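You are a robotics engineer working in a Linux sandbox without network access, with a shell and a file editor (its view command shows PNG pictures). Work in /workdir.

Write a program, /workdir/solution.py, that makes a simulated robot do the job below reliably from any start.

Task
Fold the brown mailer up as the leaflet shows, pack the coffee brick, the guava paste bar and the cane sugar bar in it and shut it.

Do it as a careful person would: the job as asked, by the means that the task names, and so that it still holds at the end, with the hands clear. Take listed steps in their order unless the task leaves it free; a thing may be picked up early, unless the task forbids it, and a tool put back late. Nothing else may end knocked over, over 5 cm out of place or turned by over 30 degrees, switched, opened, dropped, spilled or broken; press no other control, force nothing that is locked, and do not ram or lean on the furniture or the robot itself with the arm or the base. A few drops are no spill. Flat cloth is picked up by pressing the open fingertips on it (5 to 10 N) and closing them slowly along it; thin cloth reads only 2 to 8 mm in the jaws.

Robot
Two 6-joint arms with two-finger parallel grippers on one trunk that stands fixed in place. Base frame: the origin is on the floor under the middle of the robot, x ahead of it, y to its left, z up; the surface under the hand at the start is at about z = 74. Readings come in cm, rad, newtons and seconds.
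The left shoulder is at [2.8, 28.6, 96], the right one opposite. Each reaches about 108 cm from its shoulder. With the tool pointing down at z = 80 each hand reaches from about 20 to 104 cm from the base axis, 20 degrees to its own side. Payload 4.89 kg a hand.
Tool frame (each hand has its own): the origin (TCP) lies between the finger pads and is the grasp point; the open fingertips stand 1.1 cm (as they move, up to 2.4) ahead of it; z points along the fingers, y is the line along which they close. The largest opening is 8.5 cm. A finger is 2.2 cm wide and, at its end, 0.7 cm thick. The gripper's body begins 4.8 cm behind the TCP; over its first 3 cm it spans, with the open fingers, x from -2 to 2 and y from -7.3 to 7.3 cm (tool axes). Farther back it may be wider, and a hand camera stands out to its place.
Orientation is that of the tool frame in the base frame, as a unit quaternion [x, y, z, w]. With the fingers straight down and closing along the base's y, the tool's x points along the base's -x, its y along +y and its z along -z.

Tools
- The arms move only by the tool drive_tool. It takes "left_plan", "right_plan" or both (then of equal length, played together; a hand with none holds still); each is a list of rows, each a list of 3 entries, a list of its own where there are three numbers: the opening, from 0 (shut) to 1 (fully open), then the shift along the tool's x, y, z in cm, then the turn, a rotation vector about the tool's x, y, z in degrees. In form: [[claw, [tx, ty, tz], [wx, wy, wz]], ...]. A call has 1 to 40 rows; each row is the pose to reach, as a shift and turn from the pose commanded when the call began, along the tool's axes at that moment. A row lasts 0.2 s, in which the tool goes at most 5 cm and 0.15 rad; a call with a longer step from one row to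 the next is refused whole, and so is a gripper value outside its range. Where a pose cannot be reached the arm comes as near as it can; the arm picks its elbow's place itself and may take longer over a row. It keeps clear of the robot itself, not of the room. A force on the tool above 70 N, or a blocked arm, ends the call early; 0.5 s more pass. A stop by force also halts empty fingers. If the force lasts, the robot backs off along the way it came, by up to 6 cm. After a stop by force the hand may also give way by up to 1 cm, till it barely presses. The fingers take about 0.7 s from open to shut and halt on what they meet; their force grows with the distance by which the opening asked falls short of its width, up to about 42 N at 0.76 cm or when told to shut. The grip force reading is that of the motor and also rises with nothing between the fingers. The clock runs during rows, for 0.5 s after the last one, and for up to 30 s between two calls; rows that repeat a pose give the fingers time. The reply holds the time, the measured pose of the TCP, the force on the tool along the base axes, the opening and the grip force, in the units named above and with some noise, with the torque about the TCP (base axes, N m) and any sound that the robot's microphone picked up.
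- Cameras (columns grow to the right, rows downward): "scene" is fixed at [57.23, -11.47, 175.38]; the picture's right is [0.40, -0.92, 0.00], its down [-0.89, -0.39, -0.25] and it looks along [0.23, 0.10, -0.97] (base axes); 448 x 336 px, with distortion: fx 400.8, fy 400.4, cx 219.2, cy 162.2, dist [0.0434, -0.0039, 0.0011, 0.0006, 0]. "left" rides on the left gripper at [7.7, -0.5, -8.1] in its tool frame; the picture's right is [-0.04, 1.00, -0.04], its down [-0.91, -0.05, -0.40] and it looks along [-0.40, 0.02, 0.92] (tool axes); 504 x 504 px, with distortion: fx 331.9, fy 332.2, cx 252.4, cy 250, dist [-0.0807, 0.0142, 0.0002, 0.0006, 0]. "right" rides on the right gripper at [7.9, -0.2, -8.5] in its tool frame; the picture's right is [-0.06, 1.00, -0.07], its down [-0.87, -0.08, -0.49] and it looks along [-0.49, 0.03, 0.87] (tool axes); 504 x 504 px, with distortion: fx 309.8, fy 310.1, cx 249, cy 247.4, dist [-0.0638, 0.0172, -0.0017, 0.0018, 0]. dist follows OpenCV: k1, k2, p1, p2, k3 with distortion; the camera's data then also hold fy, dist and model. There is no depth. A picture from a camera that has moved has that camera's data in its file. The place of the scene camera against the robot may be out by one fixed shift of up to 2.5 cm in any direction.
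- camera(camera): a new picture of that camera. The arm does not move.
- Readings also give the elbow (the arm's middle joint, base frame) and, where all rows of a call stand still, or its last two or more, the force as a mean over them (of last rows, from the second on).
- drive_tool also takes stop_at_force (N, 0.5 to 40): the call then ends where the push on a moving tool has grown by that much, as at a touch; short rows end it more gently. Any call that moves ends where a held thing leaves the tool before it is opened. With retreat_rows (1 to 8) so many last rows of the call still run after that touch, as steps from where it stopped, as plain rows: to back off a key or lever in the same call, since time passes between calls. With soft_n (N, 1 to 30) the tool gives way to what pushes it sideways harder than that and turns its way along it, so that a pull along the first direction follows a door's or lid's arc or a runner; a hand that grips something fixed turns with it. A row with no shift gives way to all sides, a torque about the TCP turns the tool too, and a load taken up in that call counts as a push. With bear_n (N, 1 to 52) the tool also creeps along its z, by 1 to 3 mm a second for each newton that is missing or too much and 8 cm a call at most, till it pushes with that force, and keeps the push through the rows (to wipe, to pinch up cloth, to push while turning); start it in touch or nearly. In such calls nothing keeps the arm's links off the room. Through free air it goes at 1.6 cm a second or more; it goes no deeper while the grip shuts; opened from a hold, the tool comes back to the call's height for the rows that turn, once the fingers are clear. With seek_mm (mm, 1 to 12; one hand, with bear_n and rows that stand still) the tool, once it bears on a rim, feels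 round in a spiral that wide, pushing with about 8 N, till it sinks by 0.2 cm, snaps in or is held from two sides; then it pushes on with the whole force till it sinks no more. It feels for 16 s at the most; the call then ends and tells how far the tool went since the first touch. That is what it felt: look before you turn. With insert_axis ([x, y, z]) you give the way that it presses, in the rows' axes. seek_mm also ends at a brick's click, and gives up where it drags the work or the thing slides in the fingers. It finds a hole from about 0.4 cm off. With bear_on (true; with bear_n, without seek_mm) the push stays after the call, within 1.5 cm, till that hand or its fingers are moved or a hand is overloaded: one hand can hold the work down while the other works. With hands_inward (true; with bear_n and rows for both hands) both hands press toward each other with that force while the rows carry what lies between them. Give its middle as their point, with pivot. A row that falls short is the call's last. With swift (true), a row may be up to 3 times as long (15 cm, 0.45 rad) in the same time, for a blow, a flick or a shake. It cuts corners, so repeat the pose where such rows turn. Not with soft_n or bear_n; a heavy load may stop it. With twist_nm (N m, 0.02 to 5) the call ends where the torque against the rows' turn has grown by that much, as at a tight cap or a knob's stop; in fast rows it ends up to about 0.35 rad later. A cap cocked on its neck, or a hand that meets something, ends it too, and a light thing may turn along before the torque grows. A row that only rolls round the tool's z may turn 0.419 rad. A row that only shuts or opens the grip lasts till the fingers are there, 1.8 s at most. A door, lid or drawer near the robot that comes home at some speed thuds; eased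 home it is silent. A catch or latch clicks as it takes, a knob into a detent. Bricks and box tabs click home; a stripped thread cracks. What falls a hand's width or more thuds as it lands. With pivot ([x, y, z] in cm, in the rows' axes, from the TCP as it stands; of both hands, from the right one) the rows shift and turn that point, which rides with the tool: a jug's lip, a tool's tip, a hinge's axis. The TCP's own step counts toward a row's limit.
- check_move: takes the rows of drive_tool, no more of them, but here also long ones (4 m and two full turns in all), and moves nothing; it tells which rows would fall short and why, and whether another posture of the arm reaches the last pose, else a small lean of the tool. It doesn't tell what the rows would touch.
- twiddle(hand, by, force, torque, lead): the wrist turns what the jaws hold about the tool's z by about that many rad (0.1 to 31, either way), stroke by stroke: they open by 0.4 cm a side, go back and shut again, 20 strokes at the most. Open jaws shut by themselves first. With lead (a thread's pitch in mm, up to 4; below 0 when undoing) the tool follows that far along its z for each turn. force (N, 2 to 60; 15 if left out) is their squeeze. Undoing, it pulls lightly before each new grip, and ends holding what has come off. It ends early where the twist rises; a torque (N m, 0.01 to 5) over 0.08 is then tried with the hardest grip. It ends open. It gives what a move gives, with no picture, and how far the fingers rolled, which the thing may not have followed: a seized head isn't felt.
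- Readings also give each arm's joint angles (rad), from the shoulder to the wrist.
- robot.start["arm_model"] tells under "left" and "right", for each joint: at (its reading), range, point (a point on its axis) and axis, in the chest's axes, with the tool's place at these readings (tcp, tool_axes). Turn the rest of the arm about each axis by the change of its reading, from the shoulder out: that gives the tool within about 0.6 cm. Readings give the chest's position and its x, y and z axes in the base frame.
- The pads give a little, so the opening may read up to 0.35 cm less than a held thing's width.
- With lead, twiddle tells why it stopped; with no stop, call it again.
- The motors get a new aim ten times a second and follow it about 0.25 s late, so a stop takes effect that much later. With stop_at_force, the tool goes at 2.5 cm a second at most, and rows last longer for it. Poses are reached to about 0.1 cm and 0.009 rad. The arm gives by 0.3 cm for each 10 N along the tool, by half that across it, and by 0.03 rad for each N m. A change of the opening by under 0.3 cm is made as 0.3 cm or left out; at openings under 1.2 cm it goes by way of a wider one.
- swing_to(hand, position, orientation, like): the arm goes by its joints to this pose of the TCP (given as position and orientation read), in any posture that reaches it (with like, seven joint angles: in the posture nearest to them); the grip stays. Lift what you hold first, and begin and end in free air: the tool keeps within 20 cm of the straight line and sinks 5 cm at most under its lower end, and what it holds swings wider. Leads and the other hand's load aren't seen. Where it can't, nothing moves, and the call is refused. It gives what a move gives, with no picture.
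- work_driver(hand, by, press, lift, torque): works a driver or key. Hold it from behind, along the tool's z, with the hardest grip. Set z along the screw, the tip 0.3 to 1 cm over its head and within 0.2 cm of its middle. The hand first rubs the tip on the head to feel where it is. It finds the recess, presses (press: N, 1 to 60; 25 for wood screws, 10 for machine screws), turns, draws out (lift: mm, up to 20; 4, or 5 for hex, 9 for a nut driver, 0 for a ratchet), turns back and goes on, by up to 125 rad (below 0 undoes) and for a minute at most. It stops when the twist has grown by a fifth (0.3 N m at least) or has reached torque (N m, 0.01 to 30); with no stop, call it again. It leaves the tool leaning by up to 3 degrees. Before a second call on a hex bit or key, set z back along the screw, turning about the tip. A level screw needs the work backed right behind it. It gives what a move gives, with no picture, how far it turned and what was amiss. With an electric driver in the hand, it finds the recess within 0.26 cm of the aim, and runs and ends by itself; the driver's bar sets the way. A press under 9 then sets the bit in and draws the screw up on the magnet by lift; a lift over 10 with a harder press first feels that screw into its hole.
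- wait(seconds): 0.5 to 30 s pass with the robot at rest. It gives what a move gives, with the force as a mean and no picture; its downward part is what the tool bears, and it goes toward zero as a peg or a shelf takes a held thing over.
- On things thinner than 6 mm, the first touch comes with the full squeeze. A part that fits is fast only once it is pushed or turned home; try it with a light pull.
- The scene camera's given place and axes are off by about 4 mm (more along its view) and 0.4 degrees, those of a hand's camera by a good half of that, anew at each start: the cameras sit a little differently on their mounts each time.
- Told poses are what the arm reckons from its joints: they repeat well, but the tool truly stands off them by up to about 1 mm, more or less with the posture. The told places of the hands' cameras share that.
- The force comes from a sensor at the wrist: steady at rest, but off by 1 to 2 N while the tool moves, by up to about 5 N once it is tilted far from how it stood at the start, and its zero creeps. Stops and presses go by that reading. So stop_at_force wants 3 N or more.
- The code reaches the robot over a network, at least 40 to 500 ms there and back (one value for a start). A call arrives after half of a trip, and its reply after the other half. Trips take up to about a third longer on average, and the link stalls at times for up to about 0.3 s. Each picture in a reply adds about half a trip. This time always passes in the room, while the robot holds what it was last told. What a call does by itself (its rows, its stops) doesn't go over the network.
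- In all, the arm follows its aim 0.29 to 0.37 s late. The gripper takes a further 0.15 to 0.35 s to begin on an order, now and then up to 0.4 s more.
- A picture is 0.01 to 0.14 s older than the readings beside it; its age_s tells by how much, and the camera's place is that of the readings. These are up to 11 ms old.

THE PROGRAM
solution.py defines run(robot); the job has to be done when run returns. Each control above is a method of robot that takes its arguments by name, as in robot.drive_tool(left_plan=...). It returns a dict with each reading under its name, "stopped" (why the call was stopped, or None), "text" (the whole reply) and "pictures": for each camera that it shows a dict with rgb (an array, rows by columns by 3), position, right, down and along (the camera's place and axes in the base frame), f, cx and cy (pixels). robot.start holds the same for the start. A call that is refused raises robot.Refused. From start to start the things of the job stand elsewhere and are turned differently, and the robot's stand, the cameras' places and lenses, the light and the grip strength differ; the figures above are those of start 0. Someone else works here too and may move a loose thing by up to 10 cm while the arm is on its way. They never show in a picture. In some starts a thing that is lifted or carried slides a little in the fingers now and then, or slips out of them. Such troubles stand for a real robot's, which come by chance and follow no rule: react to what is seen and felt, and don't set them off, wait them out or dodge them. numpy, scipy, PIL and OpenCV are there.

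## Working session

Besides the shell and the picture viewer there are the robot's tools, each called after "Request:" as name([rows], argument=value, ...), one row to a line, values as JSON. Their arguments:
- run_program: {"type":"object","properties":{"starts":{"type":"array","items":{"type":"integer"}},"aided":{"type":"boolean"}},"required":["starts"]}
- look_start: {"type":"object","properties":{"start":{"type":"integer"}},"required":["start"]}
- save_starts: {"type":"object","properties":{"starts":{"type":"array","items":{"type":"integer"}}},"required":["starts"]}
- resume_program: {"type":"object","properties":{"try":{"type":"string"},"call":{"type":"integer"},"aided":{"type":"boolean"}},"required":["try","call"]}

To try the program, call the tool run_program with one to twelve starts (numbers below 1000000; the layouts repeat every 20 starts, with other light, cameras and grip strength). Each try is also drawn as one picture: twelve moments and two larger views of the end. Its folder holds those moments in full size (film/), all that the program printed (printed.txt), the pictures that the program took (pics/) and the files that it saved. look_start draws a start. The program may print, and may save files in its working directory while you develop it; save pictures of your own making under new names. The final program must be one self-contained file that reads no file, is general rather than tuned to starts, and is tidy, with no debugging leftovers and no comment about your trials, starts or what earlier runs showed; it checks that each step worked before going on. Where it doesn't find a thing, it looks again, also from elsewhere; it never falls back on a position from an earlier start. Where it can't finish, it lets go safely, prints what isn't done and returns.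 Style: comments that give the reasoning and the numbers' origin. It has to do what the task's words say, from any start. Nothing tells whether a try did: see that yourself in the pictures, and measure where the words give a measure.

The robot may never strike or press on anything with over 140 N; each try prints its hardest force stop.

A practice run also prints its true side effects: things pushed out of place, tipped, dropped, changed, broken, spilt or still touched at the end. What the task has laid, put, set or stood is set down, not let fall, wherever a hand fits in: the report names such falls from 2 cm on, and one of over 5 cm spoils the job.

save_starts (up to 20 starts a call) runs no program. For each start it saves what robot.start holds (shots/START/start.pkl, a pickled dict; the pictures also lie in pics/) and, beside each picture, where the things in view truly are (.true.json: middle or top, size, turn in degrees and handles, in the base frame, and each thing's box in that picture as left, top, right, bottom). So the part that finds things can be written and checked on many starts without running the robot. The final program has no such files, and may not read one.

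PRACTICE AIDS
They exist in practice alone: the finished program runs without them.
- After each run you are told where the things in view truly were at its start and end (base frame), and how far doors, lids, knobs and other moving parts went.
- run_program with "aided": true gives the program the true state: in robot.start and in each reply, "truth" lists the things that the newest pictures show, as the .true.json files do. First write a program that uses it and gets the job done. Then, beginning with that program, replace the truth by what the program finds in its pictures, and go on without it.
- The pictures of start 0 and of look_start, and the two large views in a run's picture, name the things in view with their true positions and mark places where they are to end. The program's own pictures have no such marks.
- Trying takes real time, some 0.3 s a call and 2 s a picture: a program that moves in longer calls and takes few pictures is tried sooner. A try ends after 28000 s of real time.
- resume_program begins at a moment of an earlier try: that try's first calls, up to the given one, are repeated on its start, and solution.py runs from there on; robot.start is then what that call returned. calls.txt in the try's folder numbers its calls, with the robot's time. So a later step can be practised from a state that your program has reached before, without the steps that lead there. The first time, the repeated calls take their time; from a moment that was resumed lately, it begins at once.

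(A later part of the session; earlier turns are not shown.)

```bash
cd /workdir && head -c 29000 src/d_job.py
```

```text
# ----------------------------------------------------------------------------- the job

CARRY = 4.5         # a lift by this much takes the sagging blank over the gifts
SLANT_TIP_Z = 0.97  # height of the shut tips' middle when they rest on the card at 45 degrees


class Job:
    def __init__(self, robot):
        # Until the mailer is found, the paths use the base frame turned like a mailer.
        self.mailer = Mailer((0, 0, 74), -90)
        self.arms = Arms(robot, self.mailer)
        self.eyes = Eyes(robot, self.arms, self.mailer)
        self.folds = self.mailer.folds
        self.height_felt = False
        self.widths = {}

    # ------------------------------------------------------------ places to wait and look

    def nearer(self, point):
        return min(self.arms.hands, key=lambda hand: np.linalg.norm(point - SHOULDER[hand.name]))

    def lead(self):
        """The hand that reaches the lid more easily, and the other one."""
        hand = min(self.arms.hands, key=lambda hand: hand.stretch(
            *hand.to_base(vec(8, TUCK_Y, 5), tool(55))))
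        return hand, hand.other

    def perch(self, hand):
        """Waypoint beside the box, clear of all flaps, from which the camera sees it.

        On the side of a skew mailer that points away it is swung toward the robot.
        """
        away = hand.frame()[0]
        swing = rz(-np.sign(away[1]) * np.degrees(np.arcsin(max(away[0], 0))))
        return swing @ vec(22, 2, 15), swing @ tool(42, 0 if away[1] > 0 else 179), 0

    def rest(self):
        """Let go of the mailer and wait on the perches."""
        for hand in self.arms.hands:
            self.release(hand)
        self.arms.go({hand: [self.perch(hand)] for hand in self.arms.hands}, 22)

    def stand_clear(self):
        """Pull both arms out of the scene camera's view of the table."""
        paths = {}
        for hand in self.arms.hands:
            self.release(hand)
            tip = hand.aim()[0]
            place = vec(38, SHOULDER[hand.name][1], self.mailer.origin[2] + 26)
            paths[hand] = [((*tip[:2], max(tip[2], 26)),),
                           (*hand.from_base(place, rz(-90) @ DOWN), OPEN)]
        self.arms.go(paths, 22)

    # ------------------------------------------------------------------ finding the blank

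    def find_blank(self):
        self.stand_clear()
        self.eyes.find_blank()
        # Each hand looks twice, half a turn apart, which tells the error of its
        # camera's mount from the place of the blank.
        hands, views = self.arms.hands, []
        home = 0 if self.mailer.faces_robot() else 180
        for stations in ([((22, 3, 24), tool(0, home)), ((14, 3, 20), tool(10, 90))],
                         [((20, 3, 21), tool(5, home)), ((18, 3, 21), tool(20, -90))]):
            self.arms.go(dict.fromkeys(hands, stations), 22, dwell=1)
            views += [self.eyes.view(hand.name) for hand in hands]
        self.eyes.calibrate(views)
        self.rest()

    def note_height(self, hand, expected):
        """Set the table's height by a fingertip that rests on the flat card."""
        error = hand.tip()[2] - expected
        if abs(error) > 0.7:
            raise Hindered('the holding finger did not come down on flat card')
        if not self.height_felt:
            self.height_felt = True
            self.eyes.set_height(self.mailer.origin[2] + error)

    # ------------------------------------------------------------------------ the holders

    def release(self, hand):
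        leave, hand.leave = hand.leave, None
        if leave:
            leave(hand)

    def hold_base(self, hand, y):
        """Pin the blank on its middle line, where pushes along y cannot turn it."""
        self.release(hand.other)
        if hand.leave:
            hand.lift_off()
        else:
            hand.go([((6, y, 12), rz(20) @ tool(45, -90), 0), ((0, y, 4),)], 20)
        hand.go([((0, y, 3),), ((0, y, 1.5),)], 8)
        hand.leave = self.leave_press
        hand.bear(38)
        self.note_height(hand, SLANT_TIP_Z)

    def hold_flap(self, hand):
        """Pin a side flap with both fingers, out of the way of the lid and its wings."""
        self.release(hand)
        hand.go([((19, 0, 10), tool(20, 90), 7.65), ((16.6, 0, 3),)], 20)
        hand.go([((16.6, 0, 1),)], 8)
        hand.leave = self.leave_press
        hand.bear(25)   # open fingers curl in from about 22 N each
        self.note_height(hand, 0.32)

    def leave_press(self, hand):
        hand.lift_off()
        tip, turn = hand.aim()
        hand.go([(tip - 12 * turn[:, 2],), self.perch(hand)], 20)

    def hold_front(self, hand, deep):
        """Grip the upright front wall and press the box lightly on the table.

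        The deep grip is the firmer one; the shallow one clears a packed box.
        """
        if hand.leave:
            return
        self.release(hand.other)
        self.eyes.look()
        x, z, lean, gap = (3.5, 3.0, 15, 4.2) if deep else (2.8, 4.4, 8, 2.2)
        top = spot(self.folds, 'front', x, FRONT_END)[1]
        hand.go([((14, -11, 12), tool(lean, 90), gap), ((x + 1, -8, 9),),
                 ((x + lean / 15, top, 8),)], 20)
        hand.go([((x, -WALL_Y, z),)], 8)
        hand.leave = self.leave_front
        self.pinch_card(hand, 'front wall')
        hand.shift(-0.4 * UP)   # about 9 N, through the give of the arm
        self.folds['front'] = 90

    def leave_front(self, hand):
        x = hand.aim()[0][0]
        hand.set_gap(2.2)
        hand.go([((x + 0.5, -WALL_Y, 8.5),), ((x + 1, -9, 9.5),), ((16, -11, 13),),
                 self.perch(hand)], 20)

    def hanging(self, twist, height):
        """Waypoint that holds the mailer up by its lid, tilted back against the base's sag."""
        return spot({'back': 90}, 'tuck', 0, 24.5) + height * UP, tool(0, twist, -height)

    def grip_lid(self, hand, twist):
        top = spot(self.folds, 'tuck', 0, 24.5)
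        hand.go([(top + vec(17, 0, 7), tool(0, twist), OPEN), (top + 6 * UP,)], 22)
        hand.go([(top,), self.hanging(twist, 0)], 10)
        hand.leave = self.leave_lid
        self.pinch_card(hand, 'lid')

    def leave_lid(self, hand):
        hand.set_gap(OPEN)
        hand.shift(7 * UP)
        hand.go([((21, 0, 26), DOWN)], 22)

    def pinch_card(self, hand, what):
        hand.set_gap(0)
        if not CARD / 2 < hand.width() < CARD * 2.5:
            raise Hindered(f'the fingers did not get hold of the {what}')

    # ---------------------------------------------------------------- front and back walls

    def crease_front(self):
        """Lift the front wall off the table by its edge and break its crease.

        No finger gets under flat card. The open fingertips stand on the table, push
        on the edge and carry it up by friction, rolling so that it cannot slip off.
        """
        holder, worker = self.lead()
        self.eyes.look()
        self.hold_base(holder, 1)
        y = FRONT_END - 1.6
        worker.go([((10, y - 3, 11), DOWN, 7.2), ((0, y, 5),), ((0, y, 2.5),)], 20)
        worker.go([((0, y, 0.3),)], 8)
        self.nestle(worker)

        def edge(angle):
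            roll = min(1.5 * angle, 35)
            point = spot({'front': angle}, 'front', 0, FRONT_END + max(0, angle - 65) / 35, 0.1)
            corner = tool(pitch=roll) @ vec(0.7, 0, 0.4) + rx(roll - 14) @ vec(0, -0.4, 0)
            return point + corner, tool(pitch=roll)

        preload = worker.aim()[0] - edge(0)[0]
        angles = [0.5, 1.5, 3, 5, 7.5, *sweep(10, 100, 5), *sweep(90, 60, 10)]
        worker.go([(point + preload, turn) for point, turn in map(edge, angles)], 8)
        worker.go([((0, -12, 5),), ((3, -12, 10),)])
        self.eyes.look({'front': 52})
        if self.folds['front'] < 35:
            raise Hindered('the front wall did not come up')

    def nestle(self, hand):
        """Feel into the corner: 3 N down on the table and 12 N against the card's edge."""
        zero = hand.force()
        for _ in range(14):
            force, tip = hand.force() - zero, hand.aim()[0]
            down = force[2]
            push = -force[1] - 0.4 * max(down, 0)   # less the friction on the table
            room = tip[2] + 0.3                     # the table may end before the card does
            if (room < 0.01 or down > 1) and down < 6 and abs(push - 12) < 2.5:
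                return
            sink = min(np.clip((3 - down) * 0.03 + 0.1 * (down < 0.7), -0.15, 0.2), room)
            on = np.clip((12 - push) * 0.014 + 0.2 * (push < 1.5), -0.1, 0.4)
            hand.shift(vec(0, on if room < 0.01 or down > 0.7 else 0, -sink))
        raise Hindered('the fingers found no purchase on the front edge')

    def crease_back(self):
        """Break the back wall's crease by pinning that wall and swinging the base up.

        Once the base lies flat again the lid stands off the table, so a finger fits under.
        """
        holder, worker = self.lead()
        self.hold_base(holder, 8)
        self.eyes.look()
        grip = tool(15, 90)
        worker.go([((5, -8, 9), grip, OPEN), ((3.5, -8, 2.8),)], 12)
        worker.go([((3.5, -WALL_Y - gap / 3, 2.8), grip, gap) for gap in sweep(7.6, 1, 0.9)])
        self.pinch_card(worker, 'front wall')

        def swing(angle):
            crease = vec(3.5, WALL_Y, 0) + rx(-angle) @ vec(0, -2 * WALL_Y, 0)
            return crease + rx(angle / 10) @ UP * 2.8, rx(angle / 10) @ grip

        worker.go([swing(angle) for angle in (*sweep(3, 30, 3), *sweep(35, 65, 5),
                                              *sweep(60, 30, 5))])
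        holder.leave = None
        holder.lift_off()
        holder.go([((10, 8, 9), tool(25, -45)), ((20, 5, 13), tool(20, 45))], 22)
        worker.go([swing(angle) for angle in sweep(25, 0, 5)])
        worker.leave = self.leave_sprung_front
        self.folds['front'] = 90
        self.eyes.look({'back': 28})
        if self.folds['back'] < 14:
            raise Hindered('the lid did not come off the table')

    def leave_sprung_front(self, hand):
        """Open while following the front wall back to the half-raised angle it keeps."""
        hand.go([((3.5, -WALL_Y - 0.41 * gap, 2.8), None, gap) for gap in sweep(0.9, OPEN, 1.5)]
                + [((5, -8.6, 9),), ((16, -5, 12),)])
        self.folds['front'] = 52

    def lid_push(self, angle, out=0.0):
        """Waypoint behind the tuck flap, reached round its side edge.

        At low angles the finger slants across that edge, so its tip is kept deeper.
        """
        turn = tool(np.interp(angle, (60, 125), (55, 20)), -90)
        slant = max(0, turn[:, 2] @ rx(angle) @ -UP / abs(turn[0, 2]))
        tip = contact({'back': angle}, 'tuck', 5.5, 23.2, turn, off=1.6 * slant)[0]
        return tip + vec(out, 0, 0), turn, 0

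    def reach_under_overhang(self, worker):
        """Get a finger under a flat lid that points at the robot, beyond the table's edge."""
        for _ in range(5):
            self.hold_flap(worker.other)
            tip, turn, _ = self.lid_push(-3, 5.5)
            worker.go([(tip + vec(5, -3, 14), turn, 0), (tip + 5.5 * UP,)], 20)
            if not worker.go([(tip,), self.lid_push(-3)], stop_at_force=6):
                return
            worker.go([(tip + 6 * UP,), (tip + vec(5, -3, 14),)], 10)
            self.rest()
            self.slide_blank(5)
        raise Hindered('there was no room for a finger under the lid')

    def slide_blank(self, distance):
        """Push the flat blank toward its lid, with a fingertip behind each side flap."""
        hands = self.arms.hands
        self.arms.go(dict.fromkeys(hands, [((20, -6.5, 10), tool(10, 90), 0),
                                           ((19, -6.5, 2.5),)]), 20)
        for hand in hands:
            hand.go([((19, -6.5, -0.5),)], 2, stop_at_force=3)
        self.arms.go({hand: [(hand.aim()[0] + vec(0, distance + 1, 0),)] for hand in hands}, 5)
        self.arms.go({hand: [(hand.aim()[0] + vec(0, -0.5, 1),), (hand.aim()[0] + 10 * UP,)]
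                      for hand in hands}, 10)
        self.rest()
        self.mailer.origin = self.mailer.to_base(vec(0, distance, 0))
        self.eyes.look()

    def overbend(self, hand, wall, turn, gap, peak):
        """Press a wall far in. From 138 degrees its ears meet the side flaps and have
        to be bent back, which takes some 35 N; straight down, that shoves nothing."""
        sign = 1 if wall == 'back' else -1

        def at(angle):
            return contact({wall: angle}, wall, 0, sign * (WALL_Y - 4.1 / cosd(angle)), turn, gap)

        hand.go([at(angle) for angle in sweep(138, peak + 4, 4)], 4)
        for _ in range(4):
            short = hand.tip()[2] - at(peak)[0][2]
            if short < 0.1 or hand.force()[2] > 48:
                break
            hand.shift(-0.8 * short * UP, 3)

    def raise_back(self, peak=158):
        worker, holder = self.lead()
        first = self.folds['back']
        if first < 10:
            self.reach_under_overhang(worker)
        else:
            tip, turn, _ = self.lid_push(first - 6)
            tip[2] = max(tip[2], 1.5)
            worker.go([((22, tip[1] - 6, tip[2] + 9), turn, 0), (tip + vec(11, 0, 5),),
                       (tip + vec(5, 0, 1.5),)], 20)
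            worker.go([(tip,), self.lid_push(first - 1)], 8)
            self.hold_flap(holder)
        self.eyes.look()

        def on_wall(angle):
            return contact({'back': angle}, 'back', 0, 10.4, turn)

        # The long lever raises the wall; then the finger slides down onto the wall
        # itself, since the lid's crease would break before the ears gave way.
        turn = tool(0, -90, -15)
        slide = [contact({'back': 125, 'lid': 3}, 'lid', 4, 21, turn),
                 contact({'back': 128, 'lid': 3}, 'lid', 0, 12, turn), on_wall(130)]
        worker.go([self.lid_push(angle) for angle in sweep(first + 3, 125, 5)])
        worker.go(slide, 10)
        self.overbend(worker, 'back', turn, 0, peak)
        worker.go([on_wall(150), on_wall(140), *slide[::-1],
                   *map(self.lid_push, sweep(125, 72, 7)), self.lid_push(72, 14),
                   self.perch(worker)])
        self.folds.update({'back ear+': -23, 'back ear-': -23})
        self.eyes.look({'back': 87})
        if self.folds['back'] < 78:
            raise Hindered('the back wall does not stand')

    def raise_front(self, peak=158):
        holder, worker = self.lead()

        def at(angle):
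            pitch = np.interp(angle, (70, 130), (45, 8))
            return contact({'front': angle}, 'front', 0, -10.4, tool(pitch=pitch), 7.2,
                           off=1.2 * tand(max(0, 90 - pitch - angle)))

        approach = [((16, -11, 14), DOWN, 7.2), ((3, -16, 9), tool(pitch=35)),
                    ((0, -15, 3.5), tool(pitch=45))]
        self.rest()
        if self.folds['front'] < 25:
            # The wall still lies flat: lift the mailer and set it down on the fingers.
            self.grip_lid(holder, 90)
            holder.go([self.hanging(90, CARRY)], 6)
            worker.go(approach, 22)
            worker.go([((0, -13.5, 1.3),), ((0, -10.2, 1.2),)], 8)
            holder.go([self.hanging(90, 0)], 6)
            self.hold_flap(holder)
            self.eyes.look({'front': 30, 'back': 90})
        else:
            self.hold_flap(holder)
            self.eyes.look()
            worker.go(approach, 22)
        worker.go([at(angle) for angle in sweep(35, 131, 8)], 12)
        self.overbend(worker, 'front', tool(pitch=8), 7.2, peak)
        worker.go([*map(at, sweep(150, 70, 10)), ((3, -13, 9),), ((16, -11, 14),),
                   self.perch(worker)], 20)
        self.folds.update({'front ear+': -23, 'front ear-': -23})
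        self.rest()
        self.eyes.look({'front': 87, 'back': self.folds['back']})
        if self.folds['front'] < 74:
            raise Hindered('the front wall does not stand')

    def strain(self, mailer):
        """How far the wings' sweep, the farthest move to come, would be out of reach."""
        return max(hand.stretch(mailer.to_base(vec(15 * side, 7, 12)), rz(mailer.yaw) @ tool(62 * side))
                   for hand, side in ((self.arms.right, 1), (self.arms.left, -1)))

    def good_place(self):
        """The nearest place, front toward the robot, that is in reach and clear of the gifts.

        The base lies 12 cm or more from the table's edge, so it may come 3 cm nearer.
        """
        corners = np.vstack([self.eyes.find_gift(name).outline() for name in GIFTS])
        first = wrap(self.mailer.yaw + 90, 180) - 90

        def cost(place):
            x, y, _ = np.abs(place.from_base(corners).T)
            room = np.minimum(np.maximum(x - FLAP_END - 1, y - 5.3), np.maximum(x - 14, y - 14))
            return (10 * max(0, 1.5 - room.min()) + 2 * max(0, self.strain(place) + 1)
                    + np.linalg.norm(place.origin - self.mailer.origin) / 4
                    + abs(place.yaw - first) / 60 + abs(place.yaw + 90) / 40)

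        return min((Mailer(self.mailer.origin + (x, y, 0), yaw) for x in (-3, 0, 3)
                    for y in range(-10, 11, 2) for yaw in range(-115, -60, 5)), key=cost)

    def turn_round(self):
        """Carry the mailer by its upright lid to a place where both hands can work on it.

        It turns about the middle of its base, just high enough to pass over the gifts,
        and keeps a little to the near side because the leaflet stands behind.
        """
        self.stand_clear()
        self.eyes.look({'back': self.folds['back']})
        place, hand = self.good_place(), self.nearer(self.mailer.origin)
        angle = wrap(place.yaw - self.mailer.yaw)
        swing = angle * hand.side
        way, near = (place.origin - self.mailer.origin) @ hand.frame(), -hand.frame()[0]
        twist = 90 if self.mailer.faces_robot() else 90 * np.sign(swing)

        def carried(part, height=CARRY):
            tip, turn = self.hanging(twist, height)
            shift = way * part + near * abs(angle) / 60 * sind(180 * part)
            return rz(swing * part) @ tip + shift, rz(swing * part) @ turn

        self.grip_lid(hand, twist)
        hand.go([carried(0)], 6)
        stages = sweep(0, 1, 50 / max(abs(angle), 50))
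        for first, last in zip(stages, stages[1:]):
            hand.go([carried(part) for part in np.linspace(first, last, 9)])
            if hand.width() < CARD / 2:
                raise Hindered('the mailer slipped from the fingers')
        hand.go([carried(1, 0)], 6)
        self.mailer.origin, self.mailer.yaw = place.origin, place.yaw
        self.rest()
        self.eyes.look({'back': 88})

    # ------------------------------------------------------------------ ears and side walls

    def fold_ear(self, worker, wall):
        """Sweep an ear far in. The push is low, where it hardly moves the ear's wall."""
        self.hold_front(worker.other, deep=True)
        sign, ear = (1 if wall == 'back' else -1), wall + ' ear'

        def at(angle, aside=(0, 0, 0)):
            # At the back the hand pitches forward to pass under the lid's wing.
            turn = tool(np.interp(angle, (50, 110), (52, 45)), 0,
                        np.interp(angle, (-20, 40), (0, 15)) * (sign > 0))
            tip = contact({'front': 90, 'back': 88, ear + '+': angle}, ear + '+', 12.7,
                          sign * np.interp(angle, (90, 165), (7.2, 6.45)), turn)[0]
            return tip + vec(*aside) * (1, sign, 1), turn, 0

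        worker.go([at(-45, (9, 1.5, 7)), at(-45, (3.5, 1.5, 2))], 20)
        worker.go([at(-45, (0, 1.5, 0)), *map(at, sweep(-40, 165, 10))], 8, dwell=1)
        worker.go([*map(at, sweep(155, 60, 10)), at(60, (6, 0, 4.5)), self.perch(worker)], 20)
        self.eyes.look({worker.own(ear): 85, 'back': self.folds['back']})
        if self.folds[worker.own(ear)] < 65:
            raise Hindered(f'a {ear} did not stay in')

    def set_back(self, worker):
        """Stand the back wall at 87 degrees, where the friction of its crease keeps it.

        Further in, the wing is in the side flap's way; further out, the ear is.
        """
        if 84.5 < self.folds['back'] < 90.5:
            return
        now, goal = (spot({'back': angle}, 'tuck', 5, 24.5) for angle in (self.folds['back'], 87))
        worker.go([(now + vec(14, -3, 5), tool(35, -90), OPEN), (now + vec(3.5, 0, 5),)], 20)
        worker.go([(now,), (goal,)], 12)
        worker.set_gap(0.5)
        worker.set_gap(6)
        worker.go([(goal + vec(3.5, 0, 5),), (goal + vec(15, -3, 5),), self.perch(worker)], 20)
        self.eyes.look({'back': 87})

    def lift_flap(self, worker):
        """Raise the outer wall and bend the rest of the flap in over it.

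        The holder tips the box so that a finger gets under the flap. Pushed from
        there, the creases break from the base outward. That order matters: if the inner
        crease gives before the top one, the tab ends too high to reach its slot.
        """
        holder = worker.other
        tip, turn = holder.aim()
        far = FLAP_END if self.folds[holder.own('outer')] < 20 else SIDE_X
        pivot, tilt = vec(far, 0, 0), np.degrees(5.2 / (FLAP_END + far))

        def tipped(angle):
            return pivot + ry(angle) @ (tip + 0.4 * UP - pivot), ry(angle) @ turn

        def at(outer, bend, twist=-90):
            lean = np.interp(outer, (25, 70), (55, 20))
            inner = min(bend / 2, 10)
            return contact({'outer+': outer, 'top+': bend - inner, 'inner+': inner}, 'inner+',
                           INNER_X + 4.5, -1, tool(lean, twist, 5),
                           off=2 * tand(max(0, 90 - lean - outer - bend)))

        self.arms.go({holder: [tipped(angle) for angle in np.linspace(0, tilt, 5)],
                      worker: [((28, -1, 8), tool(55, -90, 5), 0), ((25.5, -1, 3.6),)]}, 20)
        worker.go([((23, -1, 2.7),), ((20.5, -1, 2),)], 8)
        holder.go([*map(tipped, np.linspace(tilt, 0, 8)), (tip, turn)], 8)
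        worker.go([at(outer, 8) for outer in sweep(20, 90, 5)], 10)
        worker.go([at(90, 10 + 52 * part, -90 + 90 * part) for part in sweep(0, 1, 0.08)], 8)

    def roll_flap(self, worker):
        """Roll the inner wall down with one finger while the other backs the outer wall."""
        def at(bend, spread=1.0):
            top = np.interp(bend, (62, 140, 150, 180), (52, 130, 130, 60))
            point = spot({'outer+': 90, 'top+': top, 'inner+': bend - top}, 'inner+',
                         INNER_X + 4.5, -1, -CARD / 2)
            lean = np.interp(bend, (90, 170), (20, 0))
            gap = spread * min(6, (9.5 - point[0]) / cosd(lean) + max(0, 90 - bend) / 20)
            return point + ry(lean) @ vec(gap / 2, 0, 0), tool(lean, 0, 5), gap

        worker.go([at(62, spread) for spread in sweep(0, 1, 0.12)], 5)
        worker.go([at(bend) for bend in (*sweep(62, 150, 3.5), *sweep(152, 180, 1.5))], 5)
        worker.set_gap(0.25)
        pinched = worker.width()
        worker.set_gap(3.4)
        worker.go([((9, -1.3, 8.5),)], 10)
        if not 0.6 < pinched < 1.3:     # three layers of card
            raise Hindered('the side wall did not close up double')

    def seat_tab(self, worker):
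        """Press on the inner side of the double wall's top till the tab clicks home."""
        worker.set_gap(0)
        worker.go([((8.3, -1, 7.3), tool(pitch=5))], 10)
        zero = worker.force()
        worker.go([((8.3, -1, 5.7),)], 1.5)
        height, push = worker.tip()[2], (worker.force() - zero)[2]
        worker.go([((8.3, -1, 7),), ((9, -1, 9.5),)], 6)
        worker.go([((15, -2, 12),), self.perch(worker)], 20)
        return height, push

    def fold_side(self, worker):
        self.hold_front(worker.other, deep=True)
        self.eyes.look({'back': self.folds['back']})
        self.set_back(worker)
        clicks = self.arms.clicks
        self.lift_flap(worker)
        self.roll_flap(worker)
        self.seat_tab(worker)
        for panel, angle in (('outer', 90), ('top', 95), ('inner', 85),
                             ('front ear', 90), ('back ear', 90)):
            self.folds[worker.own(panel)] = angle
        self.folds['back'] = 89
        self.eyes.look()
        if self.arms.clicks == clicks:
            raise Hindered('the tab did not click into its slot')

    # ---------------------------------------------------------------------------- packing

    def pick(self, name, height):
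        """Lift a gift by its long sides, the fingertips at the given height on them."""
        self.stand_clear()
        gift = self.eyes.find_gift(name)
        hand = self.nearer(gift.foot)

        def grasp():
            outward = gift.foot - SHOULDER[hand.name]
            bearing = np.degrees(np.arctan2(outward[1], outward[0]))
            heading = rz(bearing + wrap(gift.yaw - bearing, 180) - 90)
            # The camera stands out by 8 cm: turn it away from the lid and its wings.
            x, y, _ = self.mailer.from_base(gift.foot - 8 * heading[:, 1])
            if np.hypot(max(abs(x) - 13.8, 0), y - WALL_Y) < 3.8:
                heading = heading @ rz(180)
            # A far gift is reached by pitching the wrist toward the arm.
            for pitch in range(6, 31, 3):
                if hand.stretch(gift.foot + 4 * UP, heading @ tool(pitch=pitch)) < 0:
                    break
            return (*hand.from_base(gift.foot, heading @ tool(pitch=pitch)), pitch)

        foot, turn, pitch = grasp()
        hand.go([(foot + 26 * UP, turn), (foot - 11 * turn[:, 2],)], 22, dwell=1)
        gift = self.eyes.check_gift(hand, gift)
        foot, turn, pitch = grasp()
        hand.go([(foot + 3 * UP, turn, min(gift.width + 2.2, OPEN))], 12)
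        hand.go([(foot + height * UP,)], stop_at_force=6)
        hand.set_gap(gift.width - 0.6)
        hand.go([(foot + 3 * UP,)], 8)
        if abs(hand.width() - gift.width) > 0.45:
            raise Hindered(f'the fingers did not get hold of the {name}')
        return hand, pitch

    def pack(self, name, end):
        """Lay a gift on the box's floor, at the end given by its sign or in the middle."""
        height = 0.6 if end else 0.8
        hand, pitch = self.pick(name, height)
        width = self.widths[end] = hand.width()
        end *= hand.side
        slope = ry(-20 * end)
        if end:
            goal = vec(end * (7.0 - width), 0.35, 0.4) + slope @ vec(end * width / 2, 0, height)
        else:
            goal = vec(hand.side * (self.widths[-1] - self.widths[1]) / 2, 0.35, 2.2)
        tip = hand.aim()[0]
        hand.go([((*tip[:2], 4),), ((max(tip[0], 25), min(tip[1], 22), 4),),
                 ((25, -1, 4), tool(pitch=pitch))], 18)
        self.eyes.look()
        hand.go([((19, -2, 9.5),), ((end * 2, 0, 9.5), slope @ tool(pitch=pitch)),
                 (goal + slope @ UP * 2,)], 14)
        hand.go([(goal,)], stop_at_force=5)
        hand.set_gap(width + 0.5)
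        hand.go([((end * 2, -0.5, 9),), ((20, -3, 12), DOWN)])
        self.eyes.look()

    # ---------------------------------------------------------------------------- the lid

    def fold_tuck(self, worker):
        """Break the tuck flap's crease by gripping the flap and tipping it forward."""
        self.hold_front(worker.other, deep=False)
        turn = tool(35, -90)

        def at(angle, back=0.0):
            return (spot({'back': 89.5, 'tuck': angle}, 'tuck', 5, 24)
                    - back * rx(angle) @ turn[:, 2], rx(angle) @ turn)

        worker.go([(at(0, 8)[0] + vec(10, -2, 0), turn, 6), at(0, 6)], 20)
        worker.go([at(0)], 12)
        self.pinch_card(worker, 'tuck flap')
        # Beyond 85 degrees the wrist would come down on the table.
        worker.go([at(angle) for angle in sweep(5, 85, 5)])
        worker.go([at(angle) for angle in sweep(80, 40, 5)])
        worker.set_gap(3.4)
        worker.go([at(40, 7), ((22, -3, 20),), self.perch(worker)], 20)
        self.eyes.look({'tuck': 40})
        if self.folds['tuck'] < 25:
            raise Hindered('the tuck flap did not stay bent')

    def fold_wing(self, worker):
        """Sweep a wing right round onto the lid, so that it stays a little past square."""
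        self.hold_front(worker.other, deep=False)

        def at(angle, aside=(0, 0, 0), lid=0):
            part = np.interp(angle, (90, 170), (0, 1))
            turn = rx(15 * part) @ rz(-20 * part) @ tool(62)
            tip = contact({'back': 89.5, 'lid': lid, 'wing+': angle}, 'wing+', 12.3, 16.8, turn)[0]
            return tip + aside, turn, 0

        worker.go([at(-25, (7, 0, 2))], 20)
        worker.go([*map(at, sweep(-25, 175, 10)), at(175, lid=-4)], 10, dwell=10)
        worker.go([*map(at, sweep(165, 70, 10)), at(70, (10, -2, 2)), self.perch(worker)], 20)
        self.eyes.look({worker.own('wing'): 95})
        if self.folds[worker.own('wing')] < 85:
            raise Hindered('a wing did not stay in')

    def shut_lid(self, worker):
        """Fold the lid down with the tuck flap kept in, then
```

```bash
cd /workdir && tail -c +28900 src/d_job.py
```

```text
y in')

    def shut_lid(self, worker):
        """Fold the lid down with the tuck flap kept in, then press it home.

        The open jaws straddle the corner between the two: one finger holds the flap
        in at 118 degrees, so that its edge passes inside the front wall, while the
        other drives the lid.
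        """
        holder = worker.other
        self.release(holder)
        self.eyes.look()
        holder.go([((16, -1, 11), tool(22, 90), 5.1), ((9.75, -1, 7.7),)], 12)
        holder.leave = self.leave_press
        holder.bear(22)

        def straddle(lid, tuck, gap=None):
            folds = {'back': 89.5, 'lid': lid, 'tuck': tuck}
            pitch = np.interp(lid, (0, 68), (-15, 15))
            across, out = rx(pitch)[:, 1], -frames(folds)['lid'][0][:, 2]
            point = spot(folds, 'tuck', 2, TUCK_Y + np.interp(lid, (20, 60), (4, 3)), -CARD / 2)
            if gap is None:
                gap = (spot(folds, 'lid', 0, 20, -CARD / 2) - point) @ out / (across @ out)
            return point + across * gap / 2, tool(20, 90, pitch), gap

        tip, turn, gap = straddle(0, 40, 5.5)
        worker.go([((20, 0, 26), turn, gap), (tip + 5 * UP,)], 20)
        worker.go([straddle(0, tuck, 5.9 - tuck / 100) for tuck in sweep(40, 118, 4)], 6)
        worker.go([straddle(lid, np.interp(lid, (54, 66), (118, 110)))
                   for lid in sweep(0, 66, 2)], 6)

        def on_lid(lid, gap):
            point = spot({'back': 89.5, 'lid': lid}, 'lid', 2, LID_Y + 5.2 + (lid - 66) / 8,
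                         -CARD / 2)
            return point - rx(15)[:, 1] * gap / 2, None, gap

        # The front wall now holds the flap, so the front finger opens past that wall.
        worker.go([on_lid(66, gap) for gap in sweep(worker.gap, OPEN, 0.5)]
                  + [on_lid(lid, OPEN) for lid in sweep(68, 86, 2)], 6)
        worker.shift(-2 * UP, 2, stop_at_force=8)
        worker.shift(3 * UP, 4)
        worker.go([((10, -4, 14),), self.perch(worker)], 20)
        self.rest()
        self.eyes.look({'lid': 91, 'tuck': 89})
        if self.folds['lid'] < 86:
            raise Hindered('the lid did not stay shut')

    # ------------------------------------------------------------------------- the order

    def steps(self):
        left, right = self.arms.hands
        yield self.find_blank,
        if self.mailer.faces_robot():
            yield self.crease_front,
            yield self.crease_back,
        yield self.raise_back,
        if not self.mailer.faces_robot() or self.strain(self.mailer) > 2:
            yield self.turn_round,
        yield self.raise_front,
        for hand in (right, left):
            yield self.fold_ear, hand, 'back'
            yield self.fold_ear, hand, 'front'
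        yield self.fold_side, left
        yield self.fold_side, right
        yield self.pack, 'coffee brick', -1
        yield self.pack, 'guava paste bar', 1
        yield self.pack, 'cane sugar bar', 0
        yield self.rest,
        near, far = self.lead()
        yield self.fold_tuck, far
        yield self.fold_wing, far
        yield self.fold_wing, near
        yield self.shut_lid, near


def run(robot):
    job = Job(robot)
    for step, *arguments in job.steps():
        step(*arguments)
```

```bash
cd /workdir && cat runs/039_start100/log.txt | cut -c1-220 | head -60; echo; cat runs/039_start113/log.txt | cut -c1-220
```

```text
STEP 0 find_blank t=0
   1 stand_clear:9 l 41.94 37.96 25.95 F -0 0 0 g8.51 r 41.95 37.98 25.95 F 0 -0 -0 g8.51
   3 find_blank:9 l 14.01 3.02 19.96 F 1 0 -0 g8.51 r 13.94 3.00 20.03 F 1 0 0 g8.51
   6 find_blank:9 l 17.98 3.04 20.95 F 2 -0 -1 g8.51 r 18.03 2.97 20.97 F 1 0 0 g8.51
 L 9 find_blank:11 d 0.0 0.0 0.0 yaw 0.1 tilt 0
   10 rest:4 l 21.99 1.93 15.04 F 3 1 -2 g0.00 r 21.86 3.11 15.01 F 2 1 0 g0.00
STEP 10 raise_back t=19
   11 hold_flap:3 r 16.63 -0.08 2.99 F 1 0 0 g7.72
   12 hold_flap:4 r 16.57 -0.03 1.06 F 1 0 1 g7.72
   13 hold_flap:6 r 16.58 -0.11 0.55 F -0 3 25 g7.96
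height 0.13
   14 reach_under_overhang:5 l 10.73 23.15 2.30 F 4 1 -3 g0.00 (r 16.58 -0.11 0.42 F -1 3 24 g7.96
   15 reach_under_overhang:6 l 8.55 23.18 -3.24 F 3 1 -3 g0.00 (r 16.62 -0.13 0.42 F 1 3 25 g7.96 !! stopped in row 4 (left hand): the force on the tool changed by as much as was asked; the commanded pose now li
   16 reach_under_overhang:8 l 15.68 19.97 10.71 F 3 1 -3 g0.00 (r 16.62 -0.13 0.42 F 1 3 24 g7.96
   17 leave_press:1 r 16.57 0.01 1.16 F 0 0 -0 g7.59 !! stopped in row 4 (right hand): the held thing left the tool; the commanded pose is now the measured one
   18 leave_press:1 r 16.59 -0.10 2.26 F 0 1 0 g7.59
   19 leave_press:3 r 21.88 3.15 15.06 F 2 0 0 g0.00
   20 rest:4 l 21.99 2.02 15.01 F 3 0 -2 g0.00 r 21.87 3.17 15.03 F 2 0 0 g0.00
   21 slide_blank:3 l 18.98 -6.52 2.50 F 1 0 -0 g0.00 r 18.96 -6.49 2.47 F 1 1 0 g0.00
   22 slide_blank:6 l 19.00 -6.48 -0.01 F 1 -1 1 g0.00 !! stopped in row 8 (left hand): the force on the tool changed by as much as was asked; the commanded pose now li
   23 slide_blank:6 r 18.95 -6.47 0.03 F -0 -0 2 g0.00 !! stopped in row 8 (right hand): the force on the tool changed by as much as was asked; the commanded pose now l
   24 slide_blank:7 l 18.96 -0.50 0.05 F 1 -1 -0 g0.00 r 18.99 -0.47 0.02 F 0 -0 0 g0.00
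   25 slide_blank:8 l 18.99 -0.48 9.97 F 1 -0 -1 g0.00 r 18.97 -0.52 9.99 F -0 0 0 g0.00
   26 rest:4 l 21.99 2.01 15.02 F 3 0 -2 g0.00 r 21.86 3.16 14.97 F 2 -0 0 g0.00
 L 29 slide_blank:12 d -0.1 -0.2 -0.1 yaw 0.0 tilt 0
   30 hold_flap:3 r 16.63 -0.07 2.98 F 0 0 1 g7.68
   31 hold_flap:4 r 16.59 -0.04 1.02 F 0 -0 1 g7.68
   32 hold_flap:6 r 16.60 -0.12 0.45 F -2 4 25 g7.96
   33 reach_under_overhang:5 l 10.63 23.11 2.28 F 4 0 -3 g0.00 (r 16.61 -0.12 0.45 F -2 3 25 g7.96
   34 reach_under_overhang:6 l 8.71 23.10 -3.26 F 3 1 -2 g0.00 (r 16.76 -0.18 0.42 F 2 2 25 g7.96 !! stopped in row 4 (left hand): the force on the tool changed by as much as was asked; the commanded pose now li
   35 reach_under_overhang:8 l 15.63 20.02 10.76 F 3 1 -3 g0.00 (r 16.76 -0.18 0.44 F 2 3 24 g8.01
   36 leave_press:1 r 16.69 0.01 1.22 F 1 1 1 g7.63 !! stopped in row 4 (right hand): the held thing left the tool; the commanded pose is now the measured one
   37 leave_press:1 r 16.71 -0.15 2.32 F 1 0 0 g7.63
   38 leave_press:3 r 21.88 3.20 14.99 F 1 -1 0 g0.00
   39 rest:4 l 22.03 2.05 14.93 F 3 0 -1 g0.00 r 21.88 3.17 14.98 F 1 -0 0 g0.00
   40 slide_blank:3 l 19.06 -6.50 2.48 F 1 -1 -1 g0.00 r 18.98 -6.51 2.47 F 0 0 1 g0.00
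   41 slide_blank:6 l 19.05 -6.53 0.02 F 1 -0 1 g0.00 !! stopped in row 8 (left hand): the force on the tool changed by as much as was asked; the commanded pose now li
   42 slide_blank:6 r 19.00 -6.48 0.02 F -0 -0 1 g0.00 !! stopped in row 8 (right hand): the force on the tool changed by as much as was asked; the commanded pose now l
   43 slide_blank:7 l 19.07 -0.54 0.02 F 1 -1 -0 g0.00 r 19.00 -0.47 0.02 F -0 -0 1 g0.00
   44 slide_blank:8 l 19.08 -0.54 10.03 F 1 -0 -0 g0.00 r 19.00 -0.51 10.02 F -1 0 0 g0.00
   45 rest:4 l 22.00 1.97 14.98 F 3 0 -2 g0.00 r 21.82 3.21 14.98 F 2 -0 -0 g0.00
 L 48 slide_blank:12 d -0.3 -0.2 -0.1 yaw -0.0 tilt 0
   49 hold_flap:3 r 16.58 -0.05 2.96 F 0 0 0 g7.68
   50 hold_flap:4 r 16.61 -0.04 0.97 F 0 0 1 g7.68
   51 hold_flap:6 r 16.59 -0.10 0.47 F -1 3 25 g7.96
   52 reach_under_overhang:5 l 10.66 23.11 2.30 F 4 0 -2 g0.00 (r 16.59 -0.08 0.47 F -2 3 24 g7.96
   53 reach_under_overhang:6 l 8.49 23.13 -3.23 F 3 1 -2 g0.00 (r 16.67 -0.14 0.43 F 1 2 24 g7.96 !! stopped in row 4 (left hand): the force on the tool changed by as much as was asked; the commanded pose now li
   54 reach_under_overhang:8 l 15.60 19.93 10.63 F 3 1 -2 g0.00 (r 16.67 -0.13 0.43 F 1 2 24 g7.96
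   55 leave_press:1 r 16.60 0.00 1.30 F 0 0 0 g7.63 !! stopped in row 4 (right hand): the held thing left the tool; the commanded pose is now the measured one
   56 leave_press:1 r 16.67 -0.11 2.28 F 0 0 0 g7.63
   57 leave_press:3 r 21.89 3.16 15.03 F 2 -0 0 g0.00
   58 rest:4 l 22.03 1.97 15.02 F 3 0 -2 g0.00 r 21.86 3.17 15.02 F 2 0 0 g0.00
   59 slide_blank:3 l 19.01 -6.46 2.47 F 1 -1 0 g0.00 r 18.99 -6.50 2.50 F 0 1 0 g0.00
   60 slide_blank:6 l 19.01 -6.45 0.02 F 0 -1 0 g0.00 !! stopped in row 8 (left hand): the force on the tool changed by as much as was asked; the commanded pose now li
   61 slide_blank:6 r 18.99 -6.48 0.03 F -0 -0 1 g0.00 !! stopped in row 8 (right hand): the force on the tool changed by as much as was asked; the commanded pose now l
   62 slide_blank:7 l 19.04 -0.42 0.01 F 1 -1 -0 g0.00 r 19.01 -0.49 0.03 F 0 0 0 g0.00 !! heard: thud
   63 slide_blank:8 l 19.02 -0.44 9.98 F 1 -0 -1 g0.00 r 19.01 -0.44 10.00 F -0 0 0 g0.00 !! heard: thud
   64 rest:4 l 22.00 2.01 15.01 F 2 -0 -2 g0.00 r 21.89 3.21 14.97 F 2 -0 0 g0.00
 L 67 slide_blank:12 d -2.9 11.6 -74.1 yaw 8.9 tilt 180
   68 hold_flap:3 r 16.62 -0.01 2.96 F 0 0 1 g7.68

STEP 0 find_blank t=0
   1 stand_clear:9 l 41.98 37.93 25.96 F -1 0 0 g8.51 r 42.02 38.02 26.02 F -0 0 -0 g8.51
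   3 find_blank:9 l 14.03 2.92 19.99 F 0 0 0 g8.51 r 13.97 2.96 20.03 F -0 -0 0 g8.51
   6 find_blank:9 l 18.02 2.97 21.01 F -0 1 1 g8.51 r 17.99 3.01 21.04 F -0 -0 0 g8.51
 L 9 find_blank:11 d 0.0 0.0 0.0 yaw 0.0 tilt 0
   10 rest:4 l 16.93 -14.16 14.99 F -0 1 0 g0.00 r 21.98 1.99 15.06 F -1 -1 1 g0.00
STEP 10 crease_front t=21
 L 13 crease_front:7 d 0.0 0.0 0.0 yaw 0.1 tilt 0
   14 hold_base:6 r -0.01 0.95 4.08 F -0 -0 1 g0.00
   15 hold_base:7 r -0.04 0.99 1.53 F -0 0 1 g0.00
   16 hold_base:9 r -0.02 1.01 0.98 F 3 -5 38 g0.00
height 0.01
   17 crease_front:10 l 0.03 -13.28 2.58 F -0 0 0 g7.25 (r -0.02 1.01 0.97 F 3 -5 38 g0.00
   18 crease_front:11 l 0.05 -13.34 0.31 F -0 0 0 g7.25 (r -0.02 1.01 0.97 F 3 -5 38 g0.00
   19 nestle:12 l -0.00 -13.29 0.20 F -0 0 0 g7.25 (r -0.02 1.01 0.97 F 3 -5 38 g0.00
   20 nestle:12 l 0.08 -13.30 -0.01 F -0 1 2 g7.25 (r -0.02 1.01 0.97 F 3 -5 38 g0.00
   21 nestle:12 l 0.03 -12.94 0.00 F -1 -2 5 g7.28 (r -0.02 1.01 0.97 F 3 -4 37 g0.00
   22 nestle:12 l 0.06 -12.72 -0.02 F -0 -6 4 g7.25 (r -0.02 1.01 0.97 F 3 -4 37 g0.00
   23 nestle:12 l 0.06 -12.72 -0.02 F -1 -9 4 g7.25 (r -0.03 1.02 0.97 F 3 -4 37 g0.00
   24 nestle:12 l 0.06 -12.71 -0.01 F -0 -12 5 g7.25 (r -0.03 1.02 0.97 F 3 -4 37 g0.00
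   25 crease_front:22 l 0.03 -8.69 5.03 F -0 1 -1 g7.25 (r -0.01 1.22 0.99 F 3 0 37 g0.00
   26 crease_front:23 l 3.09 -12.07 10.00 F -0 1 -1 g7.25 (r -0.01 1.22 0.99 F 3 1 37 g0.00
 L 29 crease_front:24 d -0.1 0.2 -0.0 yaw -0.1 tilt 0 front=49
STEP 29 crease_back t=48
   30 hold_base:4 r 0.07 0.77 1.31 F -0 0 1 g0.00
   31 hold_base:7 r -0.02 7.91 1.01 F 2 -7 25 g0.00
   32 hold_base:9 r -0.02 7.92 1.01 F 3 -10 38 g0.00
 L 35 crease_back:7 d 0.0 0.0 -0.0 yaw 0.1 tilt 0
   36 crease_back:9 l 3.51 -8.07 2.74 F -0 1 1 g8.37 (r 0.00 7.93 1.01 F 3 -10 38 g0.00
   37 crease_back:10 l 3.54 -5.54 2.85 F 0 -1 1 g1.04 (r -0.01 7.94 1.01 F 3 -9 37 g0.00
   38 pinch_card:1 l 3.56 -5.22 2.93 F -1 7 1 g0.31 (r -0.01 7.94 1.01 F 3 -10 38 g0.00
   39 crease_back:17 l 3.54 -3.67 8.22 F 0 7 -3 g0.28 (r -0.00 7.96 1.02 F 3 -9 38 g0.00
   40 crease_back:20 r 0.04 7.98 1.29 F -0 0 1 g0.00
   41 crease_back:21 r 19.80 4.85 11.80 F -1 -0 1 g0.00
   42 crease_back:22 l 3.62 -5.14 3.02 F -0 -1 2 g0.28
 L 45 crease_back:25 d 0.0 0.0 0.2 yaw -0.1 tilt 2 front=88 back=5
FAIL the lid did not come off the table
 L 48 ? d 0.0 0.0 0.2 yaw 0.0 tilt 2
```

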